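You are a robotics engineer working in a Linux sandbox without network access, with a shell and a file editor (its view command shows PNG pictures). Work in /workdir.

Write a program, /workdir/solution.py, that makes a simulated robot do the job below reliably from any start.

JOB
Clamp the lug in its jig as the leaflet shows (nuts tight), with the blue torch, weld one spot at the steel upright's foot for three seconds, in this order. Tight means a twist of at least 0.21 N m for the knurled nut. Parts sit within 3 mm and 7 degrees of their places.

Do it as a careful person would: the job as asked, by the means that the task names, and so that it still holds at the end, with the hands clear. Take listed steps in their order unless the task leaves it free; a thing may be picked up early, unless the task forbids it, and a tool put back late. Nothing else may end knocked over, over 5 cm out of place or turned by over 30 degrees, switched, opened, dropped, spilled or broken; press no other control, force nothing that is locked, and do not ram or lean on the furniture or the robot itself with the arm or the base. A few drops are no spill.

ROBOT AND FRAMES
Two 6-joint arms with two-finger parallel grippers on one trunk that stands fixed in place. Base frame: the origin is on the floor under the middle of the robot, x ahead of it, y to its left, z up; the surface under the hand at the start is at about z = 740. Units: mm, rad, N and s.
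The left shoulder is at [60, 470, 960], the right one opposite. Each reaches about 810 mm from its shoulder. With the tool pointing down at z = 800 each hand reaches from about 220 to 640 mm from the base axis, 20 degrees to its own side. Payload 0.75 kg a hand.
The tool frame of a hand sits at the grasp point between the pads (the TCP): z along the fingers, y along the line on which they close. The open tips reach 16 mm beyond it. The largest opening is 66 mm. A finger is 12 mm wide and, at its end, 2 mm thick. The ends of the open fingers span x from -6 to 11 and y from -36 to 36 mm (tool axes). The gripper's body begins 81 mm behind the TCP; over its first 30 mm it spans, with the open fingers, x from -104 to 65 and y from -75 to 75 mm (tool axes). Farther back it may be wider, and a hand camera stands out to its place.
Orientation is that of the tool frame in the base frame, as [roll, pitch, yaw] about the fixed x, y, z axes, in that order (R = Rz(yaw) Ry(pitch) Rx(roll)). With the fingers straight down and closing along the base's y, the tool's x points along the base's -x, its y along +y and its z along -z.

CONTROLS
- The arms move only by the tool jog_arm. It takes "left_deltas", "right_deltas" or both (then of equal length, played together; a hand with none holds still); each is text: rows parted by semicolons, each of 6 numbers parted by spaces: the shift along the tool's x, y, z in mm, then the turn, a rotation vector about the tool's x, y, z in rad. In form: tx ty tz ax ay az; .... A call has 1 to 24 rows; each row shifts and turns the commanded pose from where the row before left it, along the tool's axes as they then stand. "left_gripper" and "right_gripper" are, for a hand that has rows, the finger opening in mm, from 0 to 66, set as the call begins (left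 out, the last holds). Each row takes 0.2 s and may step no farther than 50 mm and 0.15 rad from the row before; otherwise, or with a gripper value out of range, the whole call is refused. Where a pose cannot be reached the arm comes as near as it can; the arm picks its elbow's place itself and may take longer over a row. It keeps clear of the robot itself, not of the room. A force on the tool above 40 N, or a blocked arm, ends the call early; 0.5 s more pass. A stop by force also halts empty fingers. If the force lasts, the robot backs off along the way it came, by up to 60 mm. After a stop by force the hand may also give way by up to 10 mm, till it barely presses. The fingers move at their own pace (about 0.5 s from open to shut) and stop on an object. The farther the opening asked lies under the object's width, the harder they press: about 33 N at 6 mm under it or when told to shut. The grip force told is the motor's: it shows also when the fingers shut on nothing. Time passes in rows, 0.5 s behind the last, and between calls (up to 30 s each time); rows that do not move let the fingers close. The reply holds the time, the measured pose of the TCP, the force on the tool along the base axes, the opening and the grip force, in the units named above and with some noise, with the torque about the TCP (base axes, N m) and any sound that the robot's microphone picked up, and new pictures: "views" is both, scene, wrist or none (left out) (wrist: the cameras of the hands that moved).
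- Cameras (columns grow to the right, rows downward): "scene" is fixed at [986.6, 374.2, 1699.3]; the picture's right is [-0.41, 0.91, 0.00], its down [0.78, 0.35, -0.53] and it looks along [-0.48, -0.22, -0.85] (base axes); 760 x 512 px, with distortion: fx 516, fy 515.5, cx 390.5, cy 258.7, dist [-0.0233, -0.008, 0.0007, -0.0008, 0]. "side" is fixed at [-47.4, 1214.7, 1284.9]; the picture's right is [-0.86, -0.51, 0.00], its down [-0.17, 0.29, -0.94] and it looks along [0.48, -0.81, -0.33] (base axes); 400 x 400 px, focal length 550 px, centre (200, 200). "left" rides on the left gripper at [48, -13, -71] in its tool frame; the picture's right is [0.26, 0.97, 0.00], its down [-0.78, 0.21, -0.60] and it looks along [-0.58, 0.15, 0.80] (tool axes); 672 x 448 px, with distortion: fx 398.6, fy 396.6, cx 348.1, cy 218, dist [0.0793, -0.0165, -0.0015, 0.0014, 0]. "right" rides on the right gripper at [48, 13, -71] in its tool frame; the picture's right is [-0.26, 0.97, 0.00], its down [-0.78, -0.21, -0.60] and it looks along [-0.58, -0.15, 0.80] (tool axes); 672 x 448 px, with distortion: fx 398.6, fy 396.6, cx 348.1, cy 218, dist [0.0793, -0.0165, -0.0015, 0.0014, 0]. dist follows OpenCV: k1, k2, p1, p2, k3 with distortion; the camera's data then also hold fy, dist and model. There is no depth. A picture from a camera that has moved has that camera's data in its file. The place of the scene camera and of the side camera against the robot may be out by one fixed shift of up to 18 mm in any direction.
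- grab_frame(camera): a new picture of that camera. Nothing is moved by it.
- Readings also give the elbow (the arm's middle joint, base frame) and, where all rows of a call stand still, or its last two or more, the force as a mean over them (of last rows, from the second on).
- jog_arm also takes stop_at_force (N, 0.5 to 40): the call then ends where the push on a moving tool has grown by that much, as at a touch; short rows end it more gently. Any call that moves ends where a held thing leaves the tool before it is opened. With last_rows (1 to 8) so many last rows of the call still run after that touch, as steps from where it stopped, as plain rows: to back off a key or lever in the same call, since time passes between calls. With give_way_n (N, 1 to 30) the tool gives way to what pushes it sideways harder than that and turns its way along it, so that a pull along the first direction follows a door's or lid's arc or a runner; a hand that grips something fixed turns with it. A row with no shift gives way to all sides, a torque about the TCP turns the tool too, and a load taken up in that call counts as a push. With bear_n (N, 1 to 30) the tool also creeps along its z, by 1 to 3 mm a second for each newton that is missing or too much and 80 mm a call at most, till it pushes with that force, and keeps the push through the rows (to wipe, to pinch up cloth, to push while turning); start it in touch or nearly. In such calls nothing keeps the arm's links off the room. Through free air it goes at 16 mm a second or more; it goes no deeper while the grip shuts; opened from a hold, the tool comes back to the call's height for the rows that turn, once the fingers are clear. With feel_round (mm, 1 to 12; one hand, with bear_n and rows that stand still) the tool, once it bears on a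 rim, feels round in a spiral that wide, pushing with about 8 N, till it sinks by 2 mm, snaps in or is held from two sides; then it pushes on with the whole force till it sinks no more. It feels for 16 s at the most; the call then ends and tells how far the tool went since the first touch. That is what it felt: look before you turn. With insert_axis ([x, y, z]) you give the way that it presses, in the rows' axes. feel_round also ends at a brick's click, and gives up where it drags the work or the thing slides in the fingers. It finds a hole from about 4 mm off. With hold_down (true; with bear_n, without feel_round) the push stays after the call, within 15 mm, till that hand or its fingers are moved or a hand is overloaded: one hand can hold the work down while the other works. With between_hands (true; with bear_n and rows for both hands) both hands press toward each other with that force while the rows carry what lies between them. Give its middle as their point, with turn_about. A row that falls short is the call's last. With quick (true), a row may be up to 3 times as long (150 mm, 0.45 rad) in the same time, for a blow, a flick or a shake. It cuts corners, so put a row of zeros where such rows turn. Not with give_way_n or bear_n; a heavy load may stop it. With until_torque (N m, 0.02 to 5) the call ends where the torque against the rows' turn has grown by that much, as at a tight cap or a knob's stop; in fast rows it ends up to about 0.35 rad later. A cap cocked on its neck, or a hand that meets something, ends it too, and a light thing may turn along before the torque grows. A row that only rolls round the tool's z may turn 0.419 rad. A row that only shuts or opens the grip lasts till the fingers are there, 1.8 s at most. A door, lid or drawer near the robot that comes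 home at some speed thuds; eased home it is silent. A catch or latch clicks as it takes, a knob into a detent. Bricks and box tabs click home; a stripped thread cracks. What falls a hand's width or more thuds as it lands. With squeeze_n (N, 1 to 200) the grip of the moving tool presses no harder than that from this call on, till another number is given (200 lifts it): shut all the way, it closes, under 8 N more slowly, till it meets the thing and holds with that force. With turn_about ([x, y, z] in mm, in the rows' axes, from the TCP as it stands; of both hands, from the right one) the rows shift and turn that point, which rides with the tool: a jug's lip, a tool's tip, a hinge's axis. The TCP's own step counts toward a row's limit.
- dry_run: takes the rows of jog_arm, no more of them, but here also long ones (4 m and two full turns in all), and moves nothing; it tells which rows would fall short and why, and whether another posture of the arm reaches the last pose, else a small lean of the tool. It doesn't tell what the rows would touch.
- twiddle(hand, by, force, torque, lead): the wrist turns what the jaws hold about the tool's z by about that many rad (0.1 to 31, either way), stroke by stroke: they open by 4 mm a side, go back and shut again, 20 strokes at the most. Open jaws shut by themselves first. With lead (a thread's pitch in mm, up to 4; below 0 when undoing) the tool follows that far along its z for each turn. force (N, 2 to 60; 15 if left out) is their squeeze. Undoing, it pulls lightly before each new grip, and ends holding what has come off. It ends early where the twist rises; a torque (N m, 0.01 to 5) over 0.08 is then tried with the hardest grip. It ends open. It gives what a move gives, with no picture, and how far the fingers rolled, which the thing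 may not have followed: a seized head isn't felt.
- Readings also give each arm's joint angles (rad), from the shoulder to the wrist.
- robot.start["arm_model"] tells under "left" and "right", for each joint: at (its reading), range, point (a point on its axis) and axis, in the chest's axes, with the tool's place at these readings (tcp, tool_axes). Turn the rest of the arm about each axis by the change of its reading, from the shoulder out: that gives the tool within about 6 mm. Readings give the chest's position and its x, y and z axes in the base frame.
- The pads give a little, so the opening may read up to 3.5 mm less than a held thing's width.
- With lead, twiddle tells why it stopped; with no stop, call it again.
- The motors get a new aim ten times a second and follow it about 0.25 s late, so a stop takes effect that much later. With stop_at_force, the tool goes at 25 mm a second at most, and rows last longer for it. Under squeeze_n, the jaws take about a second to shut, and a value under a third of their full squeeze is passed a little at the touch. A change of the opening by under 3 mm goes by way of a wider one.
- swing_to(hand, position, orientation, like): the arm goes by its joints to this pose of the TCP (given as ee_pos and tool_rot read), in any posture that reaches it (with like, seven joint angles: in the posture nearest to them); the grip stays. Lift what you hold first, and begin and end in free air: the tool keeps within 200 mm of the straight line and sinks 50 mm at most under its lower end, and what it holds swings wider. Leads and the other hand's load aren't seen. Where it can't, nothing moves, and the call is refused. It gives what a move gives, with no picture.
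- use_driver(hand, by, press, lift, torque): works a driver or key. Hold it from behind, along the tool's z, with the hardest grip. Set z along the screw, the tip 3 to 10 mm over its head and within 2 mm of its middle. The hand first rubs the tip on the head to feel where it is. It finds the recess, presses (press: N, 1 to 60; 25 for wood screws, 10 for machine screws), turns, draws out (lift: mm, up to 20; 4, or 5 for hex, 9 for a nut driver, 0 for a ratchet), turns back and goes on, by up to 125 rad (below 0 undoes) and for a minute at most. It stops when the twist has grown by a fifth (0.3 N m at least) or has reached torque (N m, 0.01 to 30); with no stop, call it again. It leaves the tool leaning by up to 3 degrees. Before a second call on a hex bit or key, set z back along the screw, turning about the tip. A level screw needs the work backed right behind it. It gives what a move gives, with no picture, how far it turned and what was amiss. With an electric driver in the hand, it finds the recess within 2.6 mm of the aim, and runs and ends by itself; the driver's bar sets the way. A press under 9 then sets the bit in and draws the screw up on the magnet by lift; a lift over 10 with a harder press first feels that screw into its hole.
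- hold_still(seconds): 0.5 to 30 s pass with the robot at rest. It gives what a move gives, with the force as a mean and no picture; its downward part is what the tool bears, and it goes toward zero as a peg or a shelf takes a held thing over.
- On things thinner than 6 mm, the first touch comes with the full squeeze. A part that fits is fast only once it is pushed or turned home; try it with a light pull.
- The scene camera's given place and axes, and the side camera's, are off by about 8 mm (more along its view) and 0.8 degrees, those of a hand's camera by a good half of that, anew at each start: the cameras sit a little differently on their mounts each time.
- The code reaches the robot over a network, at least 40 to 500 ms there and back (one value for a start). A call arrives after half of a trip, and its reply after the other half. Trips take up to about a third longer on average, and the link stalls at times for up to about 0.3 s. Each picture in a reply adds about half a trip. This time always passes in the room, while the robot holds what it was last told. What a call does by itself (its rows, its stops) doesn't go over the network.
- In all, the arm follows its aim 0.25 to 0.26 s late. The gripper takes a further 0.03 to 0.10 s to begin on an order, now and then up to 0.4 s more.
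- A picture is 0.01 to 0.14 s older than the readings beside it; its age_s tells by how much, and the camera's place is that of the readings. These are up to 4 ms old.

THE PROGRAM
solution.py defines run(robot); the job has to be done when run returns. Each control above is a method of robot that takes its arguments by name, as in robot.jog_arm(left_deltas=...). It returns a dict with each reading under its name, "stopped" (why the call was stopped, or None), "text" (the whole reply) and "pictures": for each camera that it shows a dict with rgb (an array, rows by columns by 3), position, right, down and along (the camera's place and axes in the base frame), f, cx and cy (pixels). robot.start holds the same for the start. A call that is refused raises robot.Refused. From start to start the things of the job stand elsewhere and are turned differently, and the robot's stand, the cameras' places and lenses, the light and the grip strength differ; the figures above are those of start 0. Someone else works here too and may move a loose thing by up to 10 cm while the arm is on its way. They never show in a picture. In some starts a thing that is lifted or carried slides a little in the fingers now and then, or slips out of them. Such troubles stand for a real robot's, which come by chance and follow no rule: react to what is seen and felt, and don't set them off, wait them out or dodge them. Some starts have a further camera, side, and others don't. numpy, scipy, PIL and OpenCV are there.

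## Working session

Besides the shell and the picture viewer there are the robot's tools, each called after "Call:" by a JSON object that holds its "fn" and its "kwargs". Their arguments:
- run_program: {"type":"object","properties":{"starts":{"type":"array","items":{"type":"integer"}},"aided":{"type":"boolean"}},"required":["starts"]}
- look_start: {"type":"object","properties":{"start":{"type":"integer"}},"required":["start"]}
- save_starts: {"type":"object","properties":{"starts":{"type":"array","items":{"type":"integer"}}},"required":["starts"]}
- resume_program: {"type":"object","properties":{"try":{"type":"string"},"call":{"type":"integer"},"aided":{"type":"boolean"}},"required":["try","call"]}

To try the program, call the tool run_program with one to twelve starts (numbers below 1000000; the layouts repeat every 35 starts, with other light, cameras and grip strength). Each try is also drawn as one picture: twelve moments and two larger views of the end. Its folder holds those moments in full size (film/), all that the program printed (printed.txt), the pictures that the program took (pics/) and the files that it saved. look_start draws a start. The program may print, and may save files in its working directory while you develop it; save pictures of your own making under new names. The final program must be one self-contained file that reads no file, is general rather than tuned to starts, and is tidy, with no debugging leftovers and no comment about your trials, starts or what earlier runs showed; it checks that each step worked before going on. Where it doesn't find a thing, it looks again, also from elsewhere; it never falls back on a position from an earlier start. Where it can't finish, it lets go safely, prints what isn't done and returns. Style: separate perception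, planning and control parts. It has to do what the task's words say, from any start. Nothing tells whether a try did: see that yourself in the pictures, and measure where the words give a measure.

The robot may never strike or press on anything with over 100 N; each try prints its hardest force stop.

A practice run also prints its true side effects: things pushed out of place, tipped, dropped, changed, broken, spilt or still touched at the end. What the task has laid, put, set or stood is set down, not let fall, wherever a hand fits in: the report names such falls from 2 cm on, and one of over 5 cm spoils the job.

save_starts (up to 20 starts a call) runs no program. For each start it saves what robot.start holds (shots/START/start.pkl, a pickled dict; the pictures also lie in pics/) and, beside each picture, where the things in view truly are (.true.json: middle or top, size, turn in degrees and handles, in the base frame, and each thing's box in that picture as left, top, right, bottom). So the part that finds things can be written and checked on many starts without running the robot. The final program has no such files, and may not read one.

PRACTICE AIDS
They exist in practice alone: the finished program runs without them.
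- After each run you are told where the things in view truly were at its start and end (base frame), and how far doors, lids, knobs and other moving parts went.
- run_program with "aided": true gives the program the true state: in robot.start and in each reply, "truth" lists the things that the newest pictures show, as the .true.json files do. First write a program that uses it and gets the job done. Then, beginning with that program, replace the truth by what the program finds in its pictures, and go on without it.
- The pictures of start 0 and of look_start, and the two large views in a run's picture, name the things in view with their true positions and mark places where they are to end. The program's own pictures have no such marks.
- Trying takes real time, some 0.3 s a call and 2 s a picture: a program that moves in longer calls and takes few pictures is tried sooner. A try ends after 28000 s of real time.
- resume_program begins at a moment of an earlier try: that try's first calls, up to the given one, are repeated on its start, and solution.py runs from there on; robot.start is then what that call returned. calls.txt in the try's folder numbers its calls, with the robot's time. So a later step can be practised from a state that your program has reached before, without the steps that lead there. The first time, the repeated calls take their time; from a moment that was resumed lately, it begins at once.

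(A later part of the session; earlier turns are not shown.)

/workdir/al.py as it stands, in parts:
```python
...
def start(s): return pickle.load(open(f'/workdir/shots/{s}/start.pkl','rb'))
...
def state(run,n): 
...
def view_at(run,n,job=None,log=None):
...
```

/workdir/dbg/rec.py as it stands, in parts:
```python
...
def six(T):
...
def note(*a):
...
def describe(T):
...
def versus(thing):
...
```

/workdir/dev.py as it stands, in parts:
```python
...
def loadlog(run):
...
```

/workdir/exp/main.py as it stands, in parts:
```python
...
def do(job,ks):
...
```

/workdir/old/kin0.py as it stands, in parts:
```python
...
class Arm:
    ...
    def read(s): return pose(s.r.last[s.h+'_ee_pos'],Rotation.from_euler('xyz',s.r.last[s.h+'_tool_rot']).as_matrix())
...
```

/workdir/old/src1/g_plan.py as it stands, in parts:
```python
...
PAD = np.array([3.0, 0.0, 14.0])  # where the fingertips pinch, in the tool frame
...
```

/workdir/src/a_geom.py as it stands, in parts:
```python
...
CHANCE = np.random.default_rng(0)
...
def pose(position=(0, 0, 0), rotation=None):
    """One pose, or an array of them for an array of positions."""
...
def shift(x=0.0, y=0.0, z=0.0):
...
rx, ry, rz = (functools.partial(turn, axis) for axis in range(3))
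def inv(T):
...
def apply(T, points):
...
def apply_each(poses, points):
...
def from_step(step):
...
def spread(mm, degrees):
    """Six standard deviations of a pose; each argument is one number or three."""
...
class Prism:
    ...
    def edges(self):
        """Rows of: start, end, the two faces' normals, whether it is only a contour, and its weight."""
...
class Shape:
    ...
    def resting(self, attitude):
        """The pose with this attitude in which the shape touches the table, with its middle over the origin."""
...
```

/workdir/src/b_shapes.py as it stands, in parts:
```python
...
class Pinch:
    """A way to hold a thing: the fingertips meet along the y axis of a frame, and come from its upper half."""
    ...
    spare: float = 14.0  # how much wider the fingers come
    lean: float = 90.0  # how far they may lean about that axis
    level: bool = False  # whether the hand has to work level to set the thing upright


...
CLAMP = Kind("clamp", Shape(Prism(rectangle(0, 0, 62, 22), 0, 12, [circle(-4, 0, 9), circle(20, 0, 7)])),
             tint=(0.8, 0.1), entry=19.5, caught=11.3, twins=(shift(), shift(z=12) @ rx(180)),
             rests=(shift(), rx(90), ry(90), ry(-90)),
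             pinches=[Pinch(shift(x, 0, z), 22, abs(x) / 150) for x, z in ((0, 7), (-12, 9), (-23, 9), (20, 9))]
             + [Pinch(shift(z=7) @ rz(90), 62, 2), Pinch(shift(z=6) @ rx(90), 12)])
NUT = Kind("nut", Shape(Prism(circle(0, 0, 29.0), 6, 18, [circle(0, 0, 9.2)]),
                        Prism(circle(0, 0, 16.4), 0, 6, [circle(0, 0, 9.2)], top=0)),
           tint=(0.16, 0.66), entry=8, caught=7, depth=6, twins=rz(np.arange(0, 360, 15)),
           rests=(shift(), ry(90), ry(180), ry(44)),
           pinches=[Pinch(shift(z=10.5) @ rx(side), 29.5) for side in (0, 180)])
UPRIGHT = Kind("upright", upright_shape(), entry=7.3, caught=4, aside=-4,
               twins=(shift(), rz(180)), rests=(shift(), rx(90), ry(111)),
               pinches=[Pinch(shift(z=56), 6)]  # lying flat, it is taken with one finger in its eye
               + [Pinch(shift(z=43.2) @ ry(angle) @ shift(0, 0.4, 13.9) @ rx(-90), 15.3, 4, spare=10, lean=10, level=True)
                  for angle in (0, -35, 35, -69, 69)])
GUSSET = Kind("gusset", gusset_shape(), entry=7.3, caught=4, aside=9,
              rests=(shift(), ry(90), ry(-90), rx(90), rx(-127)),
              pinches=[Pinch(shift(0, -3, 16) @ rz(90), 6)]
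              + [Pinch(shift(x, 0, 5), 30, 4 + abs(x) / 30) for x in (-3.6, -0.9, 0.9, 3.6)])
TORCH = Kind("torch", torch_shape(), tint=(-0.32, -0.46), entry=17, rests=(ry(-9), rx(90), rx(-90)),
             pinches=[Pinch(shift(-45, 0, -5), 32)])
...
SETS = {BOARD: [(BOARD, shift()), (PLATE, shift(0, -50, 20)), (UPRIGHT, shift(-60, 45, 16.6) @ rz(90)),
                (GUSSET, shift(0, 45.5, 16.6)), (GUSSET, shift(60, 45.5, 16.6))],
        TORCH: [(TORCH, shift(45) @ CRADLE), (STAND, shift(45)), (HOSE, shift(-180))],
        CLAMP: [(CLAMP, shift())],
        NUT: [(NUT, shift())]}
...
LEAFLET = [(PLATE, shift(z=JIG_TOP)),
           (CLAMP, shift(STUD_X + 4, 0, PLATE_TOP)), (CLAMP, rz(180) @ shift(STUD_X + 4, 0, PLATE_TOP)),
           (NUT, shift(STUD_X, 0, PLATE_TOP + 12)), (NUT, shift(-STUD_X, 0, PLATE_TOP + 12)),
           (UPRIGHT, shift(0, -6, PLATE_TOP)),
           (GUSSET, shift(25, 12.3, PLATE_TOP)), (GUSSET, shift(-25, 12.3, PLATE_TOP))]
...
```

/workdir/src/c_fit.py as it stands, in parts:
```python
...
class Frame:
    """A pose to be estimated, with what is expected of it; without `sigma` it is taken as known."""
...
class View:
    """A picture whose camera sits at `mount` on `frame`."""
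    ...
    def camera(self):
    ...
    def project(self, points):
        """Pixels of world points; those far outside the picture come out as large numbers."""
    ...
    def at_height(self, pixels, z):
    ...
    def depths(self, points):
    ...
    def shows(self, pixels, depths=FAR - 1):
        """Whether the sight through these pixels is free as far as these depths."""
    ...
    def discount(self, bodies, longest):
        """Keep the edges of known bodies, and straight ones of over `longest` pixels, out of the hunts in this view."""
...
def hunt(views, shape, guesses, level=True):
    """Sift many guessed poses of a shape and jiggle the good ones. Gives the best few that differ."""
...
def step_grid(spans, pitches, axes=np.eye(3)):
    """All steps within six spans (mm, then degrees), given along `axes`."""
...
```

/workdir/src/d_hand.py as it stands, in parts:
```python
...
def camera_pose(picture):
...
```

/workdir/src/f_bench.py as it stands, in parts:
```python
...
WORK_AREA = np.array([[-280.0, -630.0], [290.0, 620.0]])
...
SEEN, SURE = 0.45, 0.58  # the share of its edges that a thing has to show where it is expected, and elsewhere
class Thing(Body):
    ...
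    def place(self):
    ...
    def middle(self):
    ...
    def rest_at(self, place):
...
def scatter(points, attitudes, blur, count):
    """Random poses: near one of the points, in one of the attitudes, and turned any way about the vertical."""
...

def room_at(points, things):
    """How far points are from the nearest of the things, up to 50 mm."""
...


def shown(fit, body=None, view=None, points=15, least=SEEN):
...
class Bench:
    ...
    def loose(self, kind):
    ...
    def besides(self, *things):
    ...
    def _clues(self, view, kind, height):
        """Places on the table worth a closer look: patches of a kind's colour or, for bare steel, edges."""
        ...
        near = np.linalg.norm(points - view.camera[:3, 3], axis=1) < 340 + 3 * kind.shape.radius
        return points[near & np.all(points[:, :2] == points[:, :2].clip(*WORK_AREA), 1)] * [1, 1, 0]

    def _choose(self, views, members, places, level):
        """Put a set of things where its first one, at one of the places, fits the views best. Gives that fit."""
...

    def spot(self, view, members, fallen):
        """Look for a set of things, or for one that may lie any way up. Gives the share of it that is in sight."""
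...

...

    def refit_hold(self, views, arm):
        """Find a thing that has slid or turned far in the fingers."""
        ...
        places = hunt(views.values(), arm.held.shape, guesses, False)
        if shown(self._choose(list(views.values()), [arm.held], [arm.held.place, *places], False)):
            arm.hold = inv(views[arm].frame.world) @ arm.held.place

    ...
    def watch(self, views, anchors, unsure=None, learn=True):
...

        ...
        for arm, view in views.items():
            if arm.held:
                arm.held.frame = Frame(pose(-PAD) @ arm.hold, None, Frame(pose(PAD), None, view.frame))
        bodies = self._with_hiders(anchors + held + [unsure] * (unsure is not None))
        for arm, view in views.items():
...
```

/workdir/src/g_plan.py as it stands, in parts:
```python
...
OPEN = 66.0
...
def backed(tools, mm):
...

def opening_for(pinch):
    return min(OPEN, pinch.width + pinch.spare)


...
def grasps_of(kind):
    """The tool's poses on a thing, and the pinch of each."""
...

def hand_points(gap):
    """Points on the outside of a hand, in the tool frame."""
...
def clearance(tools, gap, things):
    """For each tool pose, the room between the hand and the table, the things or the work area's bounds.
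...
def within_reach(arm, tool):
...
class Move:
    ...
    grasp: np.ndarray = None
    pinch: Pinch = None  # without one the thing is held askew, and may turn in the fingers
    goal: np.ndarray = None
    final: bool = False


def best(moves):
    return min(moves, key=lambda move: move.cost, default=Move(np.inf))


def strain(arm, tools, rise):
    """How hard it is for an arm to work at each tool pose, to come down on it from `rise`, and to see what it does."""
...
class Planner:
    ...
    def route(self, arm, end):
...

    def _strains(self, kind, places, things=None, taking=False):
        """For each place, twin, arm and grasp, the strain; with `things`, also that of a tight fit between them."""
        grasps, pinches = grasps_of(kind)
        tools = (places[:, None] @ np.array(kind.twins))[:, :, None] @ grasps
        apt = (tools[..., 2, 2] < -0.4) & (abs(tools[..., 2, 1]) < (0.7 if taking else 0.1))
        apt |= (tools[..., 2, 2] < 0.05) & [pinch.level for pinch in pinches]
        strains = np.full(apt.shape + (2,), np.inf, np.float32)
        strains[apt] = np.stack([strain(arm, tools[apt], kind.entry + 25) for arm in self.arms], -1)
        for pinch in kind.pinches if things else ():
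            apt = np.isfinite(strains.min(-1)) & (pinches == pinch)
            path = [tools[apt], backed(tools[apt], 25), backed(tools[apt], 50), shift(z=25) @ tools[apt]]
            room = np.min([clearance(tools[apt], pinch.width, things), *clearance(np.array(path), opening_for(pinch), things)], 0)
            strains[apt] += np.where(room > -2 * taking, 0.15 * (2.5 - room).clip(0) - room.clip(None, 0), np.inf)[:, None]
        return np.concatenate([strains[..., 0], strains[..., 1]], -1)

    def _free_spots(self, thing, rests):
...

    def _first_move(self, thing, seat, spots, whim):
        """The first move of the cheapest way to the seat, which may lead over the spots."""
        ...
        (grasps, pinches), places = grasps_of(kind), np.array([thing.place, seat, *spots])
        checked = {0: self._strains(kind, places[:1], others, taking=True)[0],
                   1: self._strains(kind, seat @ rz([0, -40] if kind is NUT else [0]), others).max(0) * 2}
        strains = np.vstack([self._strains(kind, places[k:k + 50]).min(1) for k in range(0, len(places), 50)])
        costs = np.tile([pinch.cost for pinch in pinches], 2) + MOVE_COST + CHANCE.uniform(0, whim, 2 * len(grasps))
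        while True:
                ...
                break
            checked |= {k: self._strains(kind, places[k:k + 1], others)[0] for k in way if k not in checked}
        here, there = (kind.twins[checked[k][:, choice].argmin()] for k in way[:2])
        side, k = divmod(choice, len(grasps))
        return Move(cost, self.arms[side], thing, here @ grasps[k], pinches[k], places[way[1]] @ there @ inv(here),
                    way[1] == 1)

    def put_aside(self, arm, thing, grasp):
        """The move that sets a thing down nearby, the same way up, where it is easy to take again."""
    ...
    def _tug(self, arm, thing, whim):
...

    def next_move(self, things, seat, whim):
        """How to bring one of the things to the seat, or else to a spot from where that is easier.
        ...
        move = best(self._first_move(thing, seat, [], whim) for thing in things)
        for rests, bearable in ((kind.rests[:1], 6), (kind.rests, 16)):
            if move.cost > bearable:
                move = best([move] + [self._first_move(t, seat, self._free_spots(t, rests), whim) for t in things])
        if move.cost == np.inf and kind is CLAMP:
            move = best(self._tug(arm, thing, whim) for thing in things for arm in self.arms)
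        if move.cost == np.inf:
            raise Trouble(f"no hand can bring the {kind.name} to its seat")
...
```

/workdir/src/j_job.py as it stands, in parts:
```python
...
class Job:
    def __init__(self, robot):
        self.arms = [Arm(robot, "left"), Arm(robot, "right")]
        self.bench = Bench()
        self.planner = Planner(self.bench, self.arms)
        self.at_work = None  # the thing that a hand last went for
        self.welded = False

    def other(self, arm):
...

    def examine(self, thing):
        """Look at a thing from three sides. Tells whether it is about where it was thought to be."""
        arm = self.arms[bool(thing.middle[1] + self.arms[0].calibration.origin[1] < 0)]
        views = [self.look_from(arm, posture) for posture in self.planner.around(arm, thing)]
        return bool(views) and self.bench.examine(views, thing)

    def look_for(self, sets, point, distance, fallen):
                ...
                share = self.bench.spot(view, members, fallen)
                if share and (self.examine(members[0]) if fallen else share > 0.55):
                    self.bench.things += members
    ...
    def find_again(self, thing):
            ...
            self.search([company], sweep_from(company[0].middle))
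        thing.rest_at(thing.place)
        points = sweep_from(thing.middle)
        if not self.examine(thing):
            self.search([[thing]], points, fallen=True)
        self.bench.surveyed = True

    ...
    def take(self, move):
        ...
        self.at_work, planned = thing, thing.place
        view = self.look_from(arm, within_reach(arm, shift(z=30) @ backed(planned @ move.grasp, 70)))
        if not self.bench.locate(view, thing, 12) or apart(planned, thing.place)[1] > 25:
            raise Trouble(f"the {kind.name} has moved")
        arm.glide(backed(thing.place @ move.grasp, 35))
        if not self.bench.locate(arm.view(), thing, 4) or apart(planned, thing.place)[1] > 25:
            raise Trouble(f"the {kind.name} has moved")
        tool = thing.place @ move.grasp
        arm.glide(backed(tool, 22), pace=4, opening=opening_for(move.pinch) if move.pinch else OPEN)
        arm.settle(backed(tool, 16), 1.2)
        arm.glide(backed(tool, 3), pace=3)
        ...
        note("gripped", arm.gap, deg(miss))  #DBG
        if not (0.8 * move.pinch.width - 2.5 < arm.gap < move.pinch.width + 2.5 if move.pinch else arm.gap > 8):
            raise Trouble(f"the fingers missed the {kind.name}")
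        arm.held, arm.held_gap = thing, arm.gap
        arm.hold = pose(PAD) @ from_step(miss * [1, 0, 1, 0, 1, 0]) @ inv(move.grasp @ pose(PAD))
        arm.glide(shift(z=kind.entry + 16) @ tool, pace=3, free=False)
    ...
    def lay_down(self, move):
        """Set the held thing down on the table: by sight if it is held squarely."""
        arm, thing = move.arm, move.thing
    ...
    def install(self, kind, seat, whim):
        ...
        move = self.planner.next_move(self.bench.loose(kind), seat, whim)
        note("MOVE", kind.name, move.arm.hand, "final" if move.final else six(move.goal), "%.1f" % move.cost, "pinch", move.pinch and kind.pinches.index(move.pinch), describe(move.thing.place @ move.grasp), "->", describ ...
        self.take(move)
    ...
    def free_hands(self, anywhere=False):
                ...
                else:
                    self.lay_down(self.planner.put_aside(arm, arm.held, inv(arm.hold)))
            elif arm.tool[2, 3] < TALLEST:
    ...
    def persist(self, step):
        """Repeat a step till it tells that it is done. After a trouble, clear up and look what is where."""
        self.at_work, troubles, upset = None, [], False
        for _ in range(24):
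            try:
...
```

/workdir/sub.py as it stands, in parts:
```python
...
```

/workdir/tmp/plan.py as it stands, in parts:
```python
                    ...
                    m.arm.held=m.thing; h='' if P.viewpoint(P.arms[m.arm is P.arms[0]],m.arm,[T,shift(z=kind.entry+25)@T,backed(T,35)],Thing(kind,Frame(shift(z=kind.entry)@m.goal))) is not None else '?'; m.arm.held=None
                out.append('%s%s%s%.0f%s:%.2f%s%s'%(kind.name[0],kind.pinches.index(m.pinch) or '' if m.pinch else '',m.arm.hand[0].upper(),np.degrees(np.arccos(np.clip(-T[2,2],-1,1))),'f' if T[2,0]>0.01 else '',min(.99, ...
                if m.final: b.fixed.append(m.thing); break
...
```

View /workdir/start0/pics/000_scene.png

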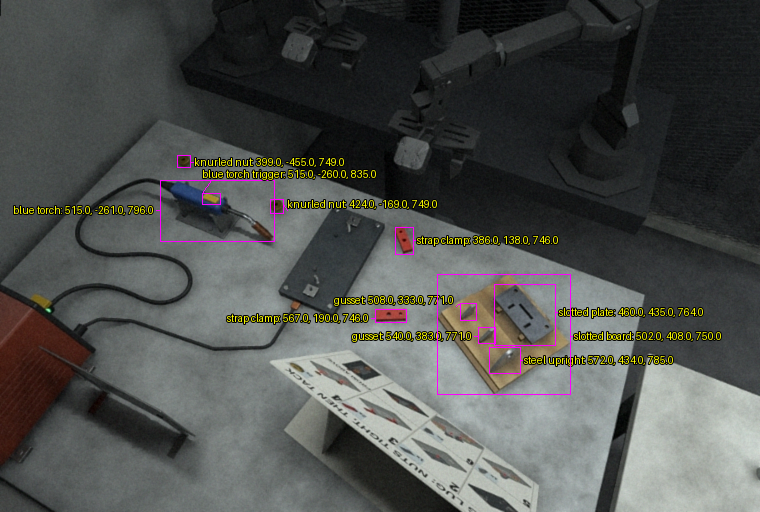

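```bash
cd /workdir; cat > tmp/e1.py <<'E'
from sub import sub
sub('b','''    lean: float = 90.0  # how far they may lean about that axis
    level: bool = False  # whether the hand has to work level to set the thing upright
''','''    lean: float = 90.0  # how far they may lean about that axis
''',
'''               pinches=[Pinch(shift(z=56), 6)]  # lying flat, it is taken with one finger in its eye
               + [Pinch(shift(z=43.2) @ ry(angle) @ shift(0, 0.4, 13.9) @ rx(-90), 15.3, 4, spare=10, lean=10, level=True)
                  for angle in (0, -35, 35, -69, 69)])
''','''               pinches=[Pinch(shift(z=56), 6), Pinch(shift(z=6) @ ry(180), 6, 2, lean=62)]
               + [Pinch(shift(15 * side, 0, 28) @ ry(69 * side), 6, 2, lean=45) for side in (-1, 1)]
               # lying flat, it is taken by its flanks, or with one finger in its eye
               + [Pinch(shift(0, y, 38) @ rx(-90) @ rz(90), 54, 3 + y / 30, lean=62) for y in (0.6, 3)]
               + [Pinch(shift(0, y, z) @ rx(-90), width, 6 + y / 30, spare=10, lean=62)
                  for y in (0.6, 3) for z, width in ((14.2, 43.2), (57.1, 15.3))])
''',
'''              pinches=[Pinch(shift(0, -3, 16) @ rz(90), 6)]
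              + [Pinch(shift(x, 0, 5), 30, 4 + abs(x) / 30) for x in (-3.6, -0.9, 0.9, 3.6)])
''','''              pinches=[Pinch(shift(0, -3, 16) @ rz(90), 6), Pinch(shift(0, -2, 6) @ rz(90) @ ry(180), 6, 2)]
              + [Pinch(shift(x, 0, 5), 30, 4 + abs(x) / 30) for x in (-3.6, -0.9, 0.9, 3.6)]
              + [Pinch(shift(3.3 * side, y, z) @ ry(90 * side) @ rz(angle), width, 5, lean=62)
                 for side in (-1, 1) for y, z, angle, width in ((0, 5, 0, 30), (-6.5, 14.4, 90, 43.6))])
''')
sub('g','''def opening_for(pinch):
    return min(OPEN, pinch.width + pinch.spare)
''','''def opening_for(pinch, askew=0):
    return min(OPEN, pinch.width + pinch.spare + askew / 2)
''',
'''def hand_points(gap):''','''def tools_on(kind, places):
    """The tool's pose for each place of a thing, each of its twins and each grasp."""
    return (places[:, None] @ np.array(kind.twins))[:, :, None] @ grasps_of(kind)[0]


def hand_points(gap):''',
'''    pinch: Pinch = None  # without one the thing is held askew, and may turn in the fingers
    goal: np.ndarray = None
    final: bool = False
''','''    pinch: Pinch = None
    goal: np.ndarray = None
    final: bool = False
    askew: float = 0.0  # by how many degrees the fingers come askew; they turn the thing square as they shut
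    toward: float = 0.0  # which way they are askew


def skew(degrees, toward):
    return pose(PAD) @ ry(toward) @ rx(degrees) @ ry(-toward) @ pose(-PAD)
''',
'''    def _strains(self, kind, places, things=None, taking=False):
        """For each place, twin, arm and grasp, the strain; with `things`, also that of a tight fit between them."""
        grasps, pinches = grasps_of(kind)
        tools = (places[:, None] @ np.array(kind.twins))[:, :, None] @ grasps
        apt = (tools[..., 2, 2] < -0.4) & (abs(tools[..., 2, 1]) < (0.7 if taking else 0.1))
        apt |= (tools[..., 2, 2] < 0.05) & [pinch.level for pinch in pinches]
''','''    def _strains(self, kind, tools, things=None, taking=False, askew=0):
        """Both arms' strain for each grasp (the last axis); with `things`, also that of a tight fit between them."""
        apt = (tools[..., 2, 2] < -0.4) & (abs(tools[..., 2, 1]) < (0.7 if taking else 0.1))
''',
'''            apt = np.isfinite(strains.min(-1)) & (pinches == pinch)
            path = [tools[apt], backed(tools[apt], 25), backed(tools[apt], 50), shift(z=25) @ tools[apt]]
            room = np.min([clearance(tools[apt], pinch.width, things), *clearance(np.array(path), opening_for(pinch), things)], 0)
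            strains[apt] += np.where(room > -2 * taking, 0.15 * (2.5 - room).clip(0) - room.clip(None, 0), np.inf)[:, None]
        return np.concatenate([strains[..., 0], strains[..., 1]], -1)
''','''            apt = np.isfinite(strains.min(-1)) & (grasps_of(kind)[1] == pinch)
            path = np.array([tools[apt], backed(tools[apt], 25), backed(tools[apt], 50), shift(z=25) @ tools[apt]])
            room = np.minimum(clearance(tools[apt], pinch.width, things),
                              clearance(path, opening_for(pinch, askew), things).min(0))[:, None]
            strains[apt] += np.where(room > -2 * taking, 0.15 * (2.5 - room).clip(0) - room.clip(None, 0), np.inf)
        return np.concatenate([strains[..., 0], strains[..., 1]], -1)

    def _taking_strains(self, thing, askew):
        """The strains of taking a thing with the fingers askew, and which way they best are so."""
        kind, ways = thing.kind, np.arange(0, 360 if askew else 1, 15)
        square, widths = tools_on(kind, thing.place[None]), np.array([pinch.width for pinch in grasps_of(kind)[1]])
        tools = square @ skew(askew, ways)[:, None, None]
        misses = (abs(tools - square)[..., 2, 1] * widths > 4) | (np.sin(np.radians(askew)) * widths > 15)
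        strains = self._strains(kind, tools, self.bench.besides(thing), True, askew) + askew / 15
        strains[np.tile(misses, 2)] = np.inf
        return strains.min(0), ways[strains.argmin(0)]
''',
'''    def _first_move(self, thing, seat, spots, whim):''','''    def _first_move(self, thing, seat, spots, whim, askew=0):''',
'''        checked = {0: self._strains(kind, places[:1], others, taking=True)[0],
                   1: self._strains(kind, seat @ rz([0, -40] if kind is NUT else [0]), others).max(0) * 2}
        strains = np.vstack([self._strains(kind, places[k:k + 50]).min(1) for k in range(0, len(places), 50)])
''','''        taking, towards = self._taking_strains(thing, askew)
        if taking.min() == np.inf:
            return Move(np.inf)
        seats = seat @ rz([0, -40] if kind is NUT else [0])
        checked = {0: taking, 1: 2 * self._strains(kind, tools_on(kind, seats), others).max(0)}
        strains = np.vstack([self._strains(kind, tools_on(kind, places[k:k + 50])).min(1)
                             for k in range(0, len(places), 50)])
''',
'''            checked |= {k: self._strains(kind, places[k:k + 1], others)[0] for k in way if k not in checked}
        here, there = (kind.twins[checked[k][:, choice].argmin()] for k in way[:2])
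        side, k = divmod(choice, len(grasps))
        return Move(cost, self.arms[side], thing, here @ grasps[k], pinches[k], places[way[1]] @ there @ inv(here),
                    way[1] == 1)
''','''            for k in set(way) - set(checked):
                checked[k] = self._strains(kind, tools_on(kind, places[k:k + 1]), others)[0]
        here, there = (checked[k][:, choice].argmin() for k in way[:2])
        goal = places[way[1]] @ kind.twins[there] @ inv(kind.twins[here])
        side, k = divmod(choice, len(grasps))
        return Move(cost, self.arms[side], thing, kind.twins[here] @ grasps[k], pinches[k], goal, way[1] == 1,
                    askew, towards[here, choice])
''')
s=open('src/g_plan.py').read()
a=s.index('    def put_aside('); b=s.index('    def next_move(')
s=s[:a]+'''    def put_aside(self, arm):
        """The move that sets the held thing down nearby: on one of its faces if the hand can, else as it hangs."""
        thing, kind, grasp = arm.held, arm.held.kind, inv(arm.hold)
        rests = [rest @ twin for rest in kind.rests for twin in kind.twins]
        for attitude in (max(rests, key=lambda rest: rest[2, :3] @ thing.place[2, :3]), thing.place):
            spots = self._free_spots(thing, [attitude])[:600]
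            costs = strain(arm, spots @ grasp, 40) + np.linalg.norm((spots - thing.place)[:, :3, 3], axis=1) / 500
            costs -= clearance(shift(z=3) @ spots @ grasp, OPEN, self.bench.besides(thing)).clip(None, 0)
            if costs.min() < 6:
                break
        for k in np.flatnonzero(costs < np.inf):
            costs[k] += self._strains(kind, tools_on(kind, spots[k] @ rz([-30, 30]))).min((1, 2)).mean().clip(0, 3)
        return Move(costs.min(), arm, thing, goal=spots[costs.argmin()])

'''+s[b:]
open('src/g_plan.py','w').write(s)
sub('g','''        for rests, bearable in ((kind.rests[:1], 6), (kind.rests, 16)):
            if move.cost > bearable:
                move = best([move] + [self._first_move(t, seat, self._free_spots(t, rests), whim) for t in things])
        if move.cost == np.inf and kind is CLAMP:
            move = best(self._tug(arm, thing, whim) for thing in things for arm in self.arms)
''','''        for bearable, rests, askew in [(6, kind.rests[:1], 0)] + [(16 + a / 2, kind.rests, a) for a in (0, 15, 28, 40)]:
            if move.cost > bearable:
                move = best([move] + [self._first_move(thing, seat, self._free_spots(thing, rests), whim, askew)
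                                      for thing in things])
''')
sub('j','''        view = self.look_from(arm, within_reach(arm, shift(z=30) @ backed(planned @ move.grasp, 70)))
''','''        width, approach = move.pinch.width, move.grasp @ skew(move.askew, move.toward)
        view = self.look_from(arm, within_reach(arm, shift(z=30) @ backed(planned @ approach, 70)))
''','''        arm.glide(backed(thing.place @ move.grasp, 35))''','''        arm.glide(backed(thing.place @ approach, 35))''',
'''        tool = thing.place @ move.grasp
        arm.glide(backed(tool, 22), pace=4, opening=opening_for(move.pinch) if move.pinch else OPEN)
''','''        tool = thing.place @ approach
        arm.glide(backed(tool, 22), pace=4, opening=opening_for(move.pinch, move.askew))
''',
'''        if not (0.8 * move.pinch.width - 2.5 < arm.gap < move.pinch.width + 2.5 if move.pinch else arm.gap > 8):
''','''        if not 0.8 * width - 2.5 < arm.gap < 1.05 * width + 2.2 + move.askew / 4:
''','''        arm.held, arm.held_gap = thing, arm.gap
''','''        arm.held, arm.held_gap = thing, min(arm.gap, width)
''',
'''        """Set the held thing down on the table: by sight if it is held squarely."""''','''        """Set the held thing down on the table: by sight if it is held as planned."""''',
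'''self.planner.put_aside(arm, arm.held, inv(arm.hold))''','''self.planner.put_aside(arm)''',
'''"pinch", move.pinch and kind.pinches.index(move.pinch), ''','''"pinch", kind.pinches.index(move.pinch), "askew", move.askew, ''')
E
python3 - < tmp/e1.py; sed -i "s/\">\" if m.pinch else \"~\"/\">\"/; s/kind.pinches.index(m.pinch) or '' if m.pinch else ''/str(kind.pinches.index(m.pinch) or '')+('~%d'%m.askew if m.askew else '')/" tmp/plan.py; (N='[16,4]' python3 - < tmp/plan.py &  N='[32,0]' python3 - < tmp/plan.py; wait)
```

```text
16 [445. -80.] pL20f:36>pR20f:31 c1R28f:25 c3~15L35:-0.16 nR28f:37 (R10/144) nR35f:47 (R0/150) uL20f:27>uR35f:45 gL20f:33>gL49f:20 gL20f:42>gL41f:31 w0.84 42s
32 [545.  20.] pL41f:17 cL20f:33>c2L55:04 c1~28L41f:-0.16>cL28f:33 nR55:06 (L45/54) nR28f:34 (L20/144) uL35f:06 gL10:36>gL49f:08 gL10:39>gL41f:27 w0.46 55s
0 [495.  20.] pL35f:27 c2L35f:15 cL28f:38 nR41f:19 (L35/78) nR28f:41 (L0/150) uL28f:31 gL20f:15 gL10f:25 w0.27 21s
4 [495. -30.] pL45f:11 c4L10:21>c2R35f:19 c4L41f:09 nR35f:28 (R41/96) nR35f:37 (R0/150) uL45f:13 gL49f:32>gL49f:16 gL28:19 w0.55 35s
```

```bash
cd /workdir; cat > tmp/e2.py <<'E'
from sub import sub
s=open('src/f_bench.py').read()
a=s.index('    def spot('); b=s.index('    def refit_hold(')
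s=s[:a]+'''    def _lying(self, thing, clues, count):
        """Random poses in which a thing could lie near the clues: flat or leaning, on the table or on what is there."""
        shape = thing.shape
        tilts = from_step(CHANCE.normal(0, spread(0, 1), (300, 6)) * CHANCE.choice([0, 12, 60], (300, 1)))
        attitudes = [shape.resting(tilt @ rest) for tilt in tilts for rest in thing.kind.rests]
        if thing.kind is TORCH:  # it may also lie across its stand
            attitudes += list(shift(45, 0, 75) @ from_step(CHANCE.normal(0, spread(12, [25, 8, 0]), (1500, 6))))
        places = scatter(clues * [1, 1, 0], attitudes, [min(25, 4 + 0.15 * shape.radius)] * 2 + [0], count)
        low, high = places[:, :2, 3].min(0) - 2 * shape.size, places[:, :2, 3].max(0) + 2 * shape.size
        cells = np.moveaxis(np.mgrid[low[0]:high[0]:6, low[1]:high[1]:6, 2:60:4], 0, -1)
        relief = ((room_at(cells, self.besides(thing)) < 0) * (cells[..., 2] + 2)).max(-1)
        corners = apply_each(places, shape.corners[::1 + len(shape.corners) // 40])
        below = relief[tuple(np.round((corners[..., :2] - low) / 6).astype(int).T)].T
        places[:, 2, 3] += (below - corners[..., 2]).max(1).clip(0) * CHANCE.uniform(0, 3, count).clip(0, 1)
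        return places

    def spot(self, view, members, fallen):
        """Look for a set of things, or for one that may lie any way up. Gives the share of it that is in sight."""
        kind = members[0].kind
        standing = kind.shape.resting(kind.rests[0]) if fallen else SETS[kind][0][1]
        if fallen and not kind.tint:
            view.discount(self.things, 2.3 * kind.shape.radius * view.focal[0] / (view.camera[2, 3] - 20))
        clues = self._clues(view, kind, apply(standing, kind.shape.middle)[2] + 5 if kind.tint else 15)
        if not len(clues):
            return 0.0
        if fallen:
            guesses = self._lying(members[0], clues, 15000 if kind.tint else 50000)
        else:
            guesses = scatter(clues, [standing], [min(25, 0.3 * kind.shape.radius)] * 2 + [0], 12000)
        fit = self._choose([view], members, hunt([view], kind.shape, guesses, not fallen), not fallen)
        points = apply(members[0].place, kind.shape.edges[:, :3])
        in_sight = view.shows(view.project(points), view.depths(points)).mean()
        return in_sight * (shown(fit, members[0], points=25) and shown(fit, least=SURE) and self.borne(members[0]))

    def borne(self, thing):
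        """Whether a thing is near enough to the table, or to others, to rest on them."""
        points = apply(thing.place, thing.shape.edges[:, :3])
        return thing.kind is TORCH or -7 < min(points[:, 2].min(), room_at(points, self.besides(thing)).min()) < 12

    def examine(self, views, thing, clues):
        """Measure, from several sides, how a thing lies near the clues. Tells whether it is there."""
        nearby = pose(thing.middle) @ from_step(CHANCE.normal(0, spread(5, 10), (1000, 6))) @ pose(-thing.middle)
        guesses = np.vstack([nearby @ thing.place, self._lying(thing, clues, 30000)])
        fit = self._choose(views, [thing], [thing.place, *hunt(views, thing.shape, guesses, False)], False)
        return self.borne(thing) and shown(fit, least=SURE) and all(shown(fit, None, view, 0) for view in views[-2:])

    def changes(self, before, after):
        """The patches of the work area in which two views from a fixed camera differ, each as an array of points."""
        after.frame.sigma = spread(40, 1)
        search([after], [self.jig], after.frame, step_grid([50, 50, 0, 0, 0, 0], [2, 2, 1, 1, 1, 1]), 2)
        change = after.tones - before.tones
        change = abs(cv2.GaussianBlur(change, (0, 0), 1) - cv2.GaussianBlur(change, (0, 0), 4)).mean(2)
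        change = cv2.GaussianBlur(change, (0, 0), 2.5)
        count, labels = cv2.connectedComponents(np.uint8(change > 2 * np.median(change) + 1))
        if REC: cv2.imwrite(f"v{REC.n:04d}a_change.png", np.where((labels > 0)[..., None], after.rgb[..., ::-1] * [0.6, 1, 0.6], after.rgb[..., ::-1]))  #DBG
        patches = [after.at_height(np.argwhere(labels == k)[:, ::-1], 15) for k in range(1, count)]
        return [patch for patch in patches if len(patch) > 15 and in_work_area(patch.mean(0))]

'''+s[b:]
open('src/f_bench.py','w').write(s)
sub('f','''        return points[near & np.all(points[:, :2] == points[:, :2].clip(*WORK_AREA), 1)] * [1, 1, 0]''','''        return points[near & in_work_area(points)] * [1, 1, 0]''',
'''def room_at(points, things):''','''def in_work_area(points):
    return np.all(points[..., :2] == points[..., :2].clip(*WORK_AREA), -1)


def room_at(points, things):''',
'''[arm.held], [arm.held.place, *places], False)):''','''[arm.held], [arm.held.place, *places], False), points=50):''',
'''            if arm.held:
                arm.hold = inv(tool) @ arm.held.place
''','''            if arm.held and shown(fit, arm.held, least=0.4):
                arm.hold = inv(tool) @ arm.held.place
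''')
sub('j','''        self.arms = [Arm(robot, "left"), Arm(robot, "right")]
''','''        self.robot, self.arms = robot, [Arm(robot, "left"), Arm(robot, "right")]
''',
'''        self.at_work = None  # the thing that a hand last went for
''','''        self.at_work = None  # the thing that a hand last went for
        self.before = None  # the overview from before the step
''',
'''    def examine(self, thing):
        """Look at a thing from three sides. Tells whether it is about where it was thought to be."""
        arm =''','''    def overview(self):
        """The scene camera's view, with both arms drawn back."""
        for arm in self.arms:
            self.rest(arm)
        picture = self.robot.grab_frame(camera="scene")["pictures"]["scene"]
        return View(picture, Frame(np.eye(4)), pose(-self.arms[0].calibration.origin) @ camera_pose(picture))

    def examine(self, thing, clues):
        """Look from three sides for a thing that may be near some points. Tells whether it is."""
        thing.rest_at(pose(clues.mean(0) - thing.middle) @ thing.place)
        arm =''',
'''self.bench.examine(views, thing)''','''self.bench.examine(views, thing, clues)''',
'''(self.examine(members[0]) if fallen''','''(self.examine(members[0], members[0].middle[None]) if fallen''',
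'''        thing.rest_at(thing.place)
        points = sweep_from(thing.middle)
        if not self.examine(thing):
            self.search([[thing]], points, fallen=True)
''','''        last = thing.middle
        patches = [last[None]] * self.bench.borne(thing) + self.bench.changes(self.before, self.overview())
        patches.sort(key=lambda patch: np.linalg.norm(patch.mean(0) - last))
        note("PATCHES", last, [(len(p), p.mean(0).round().tolist()) for p in patches], versus(thing))  #DBG
        self.bench.surveyed = False
        if not any(self.examine(thing, patch) for patch in patches[:4]):
            self.search([[thing]], sweep_from(last), fallen=True)
''',
'''        self.at_work, troubles, upset = None, [], False
''','''        self.before, self.at_work, troubles, upset = self.overview(), None, [], False
''')
E
python3 - < tmp/e2.py; cat build.py; grep -n "borne" src/*.py
```

```text
"""python3 build.py [exp/file.py] [run:start call]  -> solution.py (debug);  python3 build.py final"""
import sys,glob,base64,zlib,re
import os
a=sys.argv[1:]
src=''.join(open(f).read() for f in sorted(glob.glob('src/[a-z]_*.py')))
if a[:1]==['final']:
    src=''.join(l for l in src.splitlines(True) if '#DBG' not in l)
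    src=re.sub(r'\n{4,}','\n\n\n',src).rstrip()+'\n'
else:
    src+=open('dbg/rec.py').read(); states=[]
    for r,n in zip(a[1::2],a[2::2]):
        n=int(n); d='runs/'+r.replace(':','_start'); d=d if os.path.isdir(d) else glob.glob(d+'_*')[0]; f=sorted(glob.glob(d+f'/state_{n:04d}_*.pkl'),key=os.path.getmtime)[-1]; print(f)
        t=[float(l.split()[1]) for l in open(d+'/calls.txt') if l.split()[:1]==[str(n)]][0]
        states.append((t,n,f,base64.b64encode(zlib.compress(open(f,'rb').read())).decode()))
    src+=f'STATES={states!r}\n'+(open('exp/main.py').read() if a[0].startswith('exp/m_') else '')+open(a[0]).read()
compile(src,'solution.py','exec'); open('solution.py','w').write(src); print(len(src.splitlines()),'lines')
src/f_bench.py:185:        return in_sight * (shown(fit, members[0], points=25) and shown(fit, least=SURE) and self.borne(members[0]))
src/f_bench.py:187:    def borne(self, thing):
src/f_bench.py:197:        return self.borne(thing) and shown(fit, least=SURE) and all(shown(fit, None, view, 0) for view in views[-2:])
src/j_job.py:118:        patches = [last[None]] * self.bench.borne(thing) + self.bench.changes(self.before, self.overview())
```

```bash
cd /workdir; python3 - <<'E'
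from sub import sub
sub('f','''        points = apply(members[0].place, kind.shape.edges[:, :3])
        in_sight = view.shows(view.project(points), view.depths(points)).mean()
        return in_sight * (shown(fit, members[0], points=25) and shown(fit, least=SURE) and self.borne(members[0]))
''','''        found = shown(fit, members[0], points=25) and shown(fit, least=SURE) and (not fallen or self.borne(members[0]))
        points = apply(members[0].place, kind.shape.edges[:, :3])
        return found * view.shows(view.project(points), view.depths(points)).mean()
''')
E
cat > exp/m_5.py <<'E'

LIMIT=1500
_bring=Job.bring
TODO={}
def bring(job,move,*a,**k):
    if move.thing.kind in TODO:
        f=TODO.pop(move.thing.kind); arm=move.arm
        stops=job.planner.route(arm, within_reach(arm, shift(0,0,75)@move.goal@inv(arm.hold)))
        arm.swing(stops[0], stops[0]*(1-f)+stops[1]*f); note('DROP',move.thing.kind.name,six(move.thing.place))
        f+=0.12
        try: arm.swing(stops[0]*(1-f)+stops[1]*f,opening=30)
        finally: arm.grip(0); arm.grip(0)
    return _bring(job,move,*a,**k)
Job.bring=bring
def body(job):
    rng=np.random.default_rng(int(abs(REC.start['left_ee_pos'][0])*10))
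    if not STATE: TODO.update({UPRIGHT:0.85*rng.uniform(0,1)**2,GUSSET:0.85*rng.uniform(0,1)**2})
    for ks in ([0],[5],[6]):
        try: do(job,ks)
        except Trouble as t: print('GAVE UP',ks,t); job.free_hands()
    print('ALL DONE')
E
python3 build.py exp/m_5.py
cat > tmp/t1.py <<'E'
from al import *
job=state('036:1138',716); th=job.at_work
for t in job.bench.things: t.kind=globals()[t.kind.name.upper()]
th=job.bench.loose(UPRIGHT)[0]; print(six(th.place))
log=loadlog('036:1138')
vs=[view_at('036:1138',e['n'],job,log) for e in log if 709<=e['n']<=716 and e['reply']['pictures']]
print(len(vs)); keep=th.place
for k in range(2):
    th.rest_at(shift(z=50)@keep); t=time.time(); print(job.bench.examine(vs,th,apply(keep,th.shape.middle)+np.random.normal(0,20,(50,3))),time.time()-t)
th.rest_at(keep)
for k in range(3):
    t=time.time(); m=job.planner.next_move([th],LEAFLET[5][1],0); print(m.cost,m.arm.hand,UPRIGHT.pinches.index(m.pinch),m.askew,describe(th.place@m.grasp@skew(m.askew,m.toward)),describe(m.goal@m.grasp),m.final,time.time()-t)
    if m.final: break
    th.rest_at(m.goal)
E
python3 - < tmp/t1.py
```

```text
2416 lines
[129.68 447.77  19.79  55.16 -14.88 -27.37]
3
 choose upright [130. 446.72 19.71 -19.48 -72.15 134.32] ['0.83 175', '0.84 236', '0.84 244'] [-7.3 11.1 11.2 3.8 11.1 -0.1 -0.6 -1.9 1.6 -2.2 -3.6] 
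True 5.218489408493042
 choose upright [130. 446.72 19.71 55.14 -14.89 -27.43] ['0.83 175', '0.84 236', '0.84 244'] [-7.3 11.2 11.1 6. 5.8 -0.6 -1.9 0. -0.8 -1.6 -2. ] 
True 1.4717607498168945
5.708745349645614 left 4 0 head 60 lean 16 camz -0.3 head -90 lean 41 camz 0.7 True 0.18277478218078613
```

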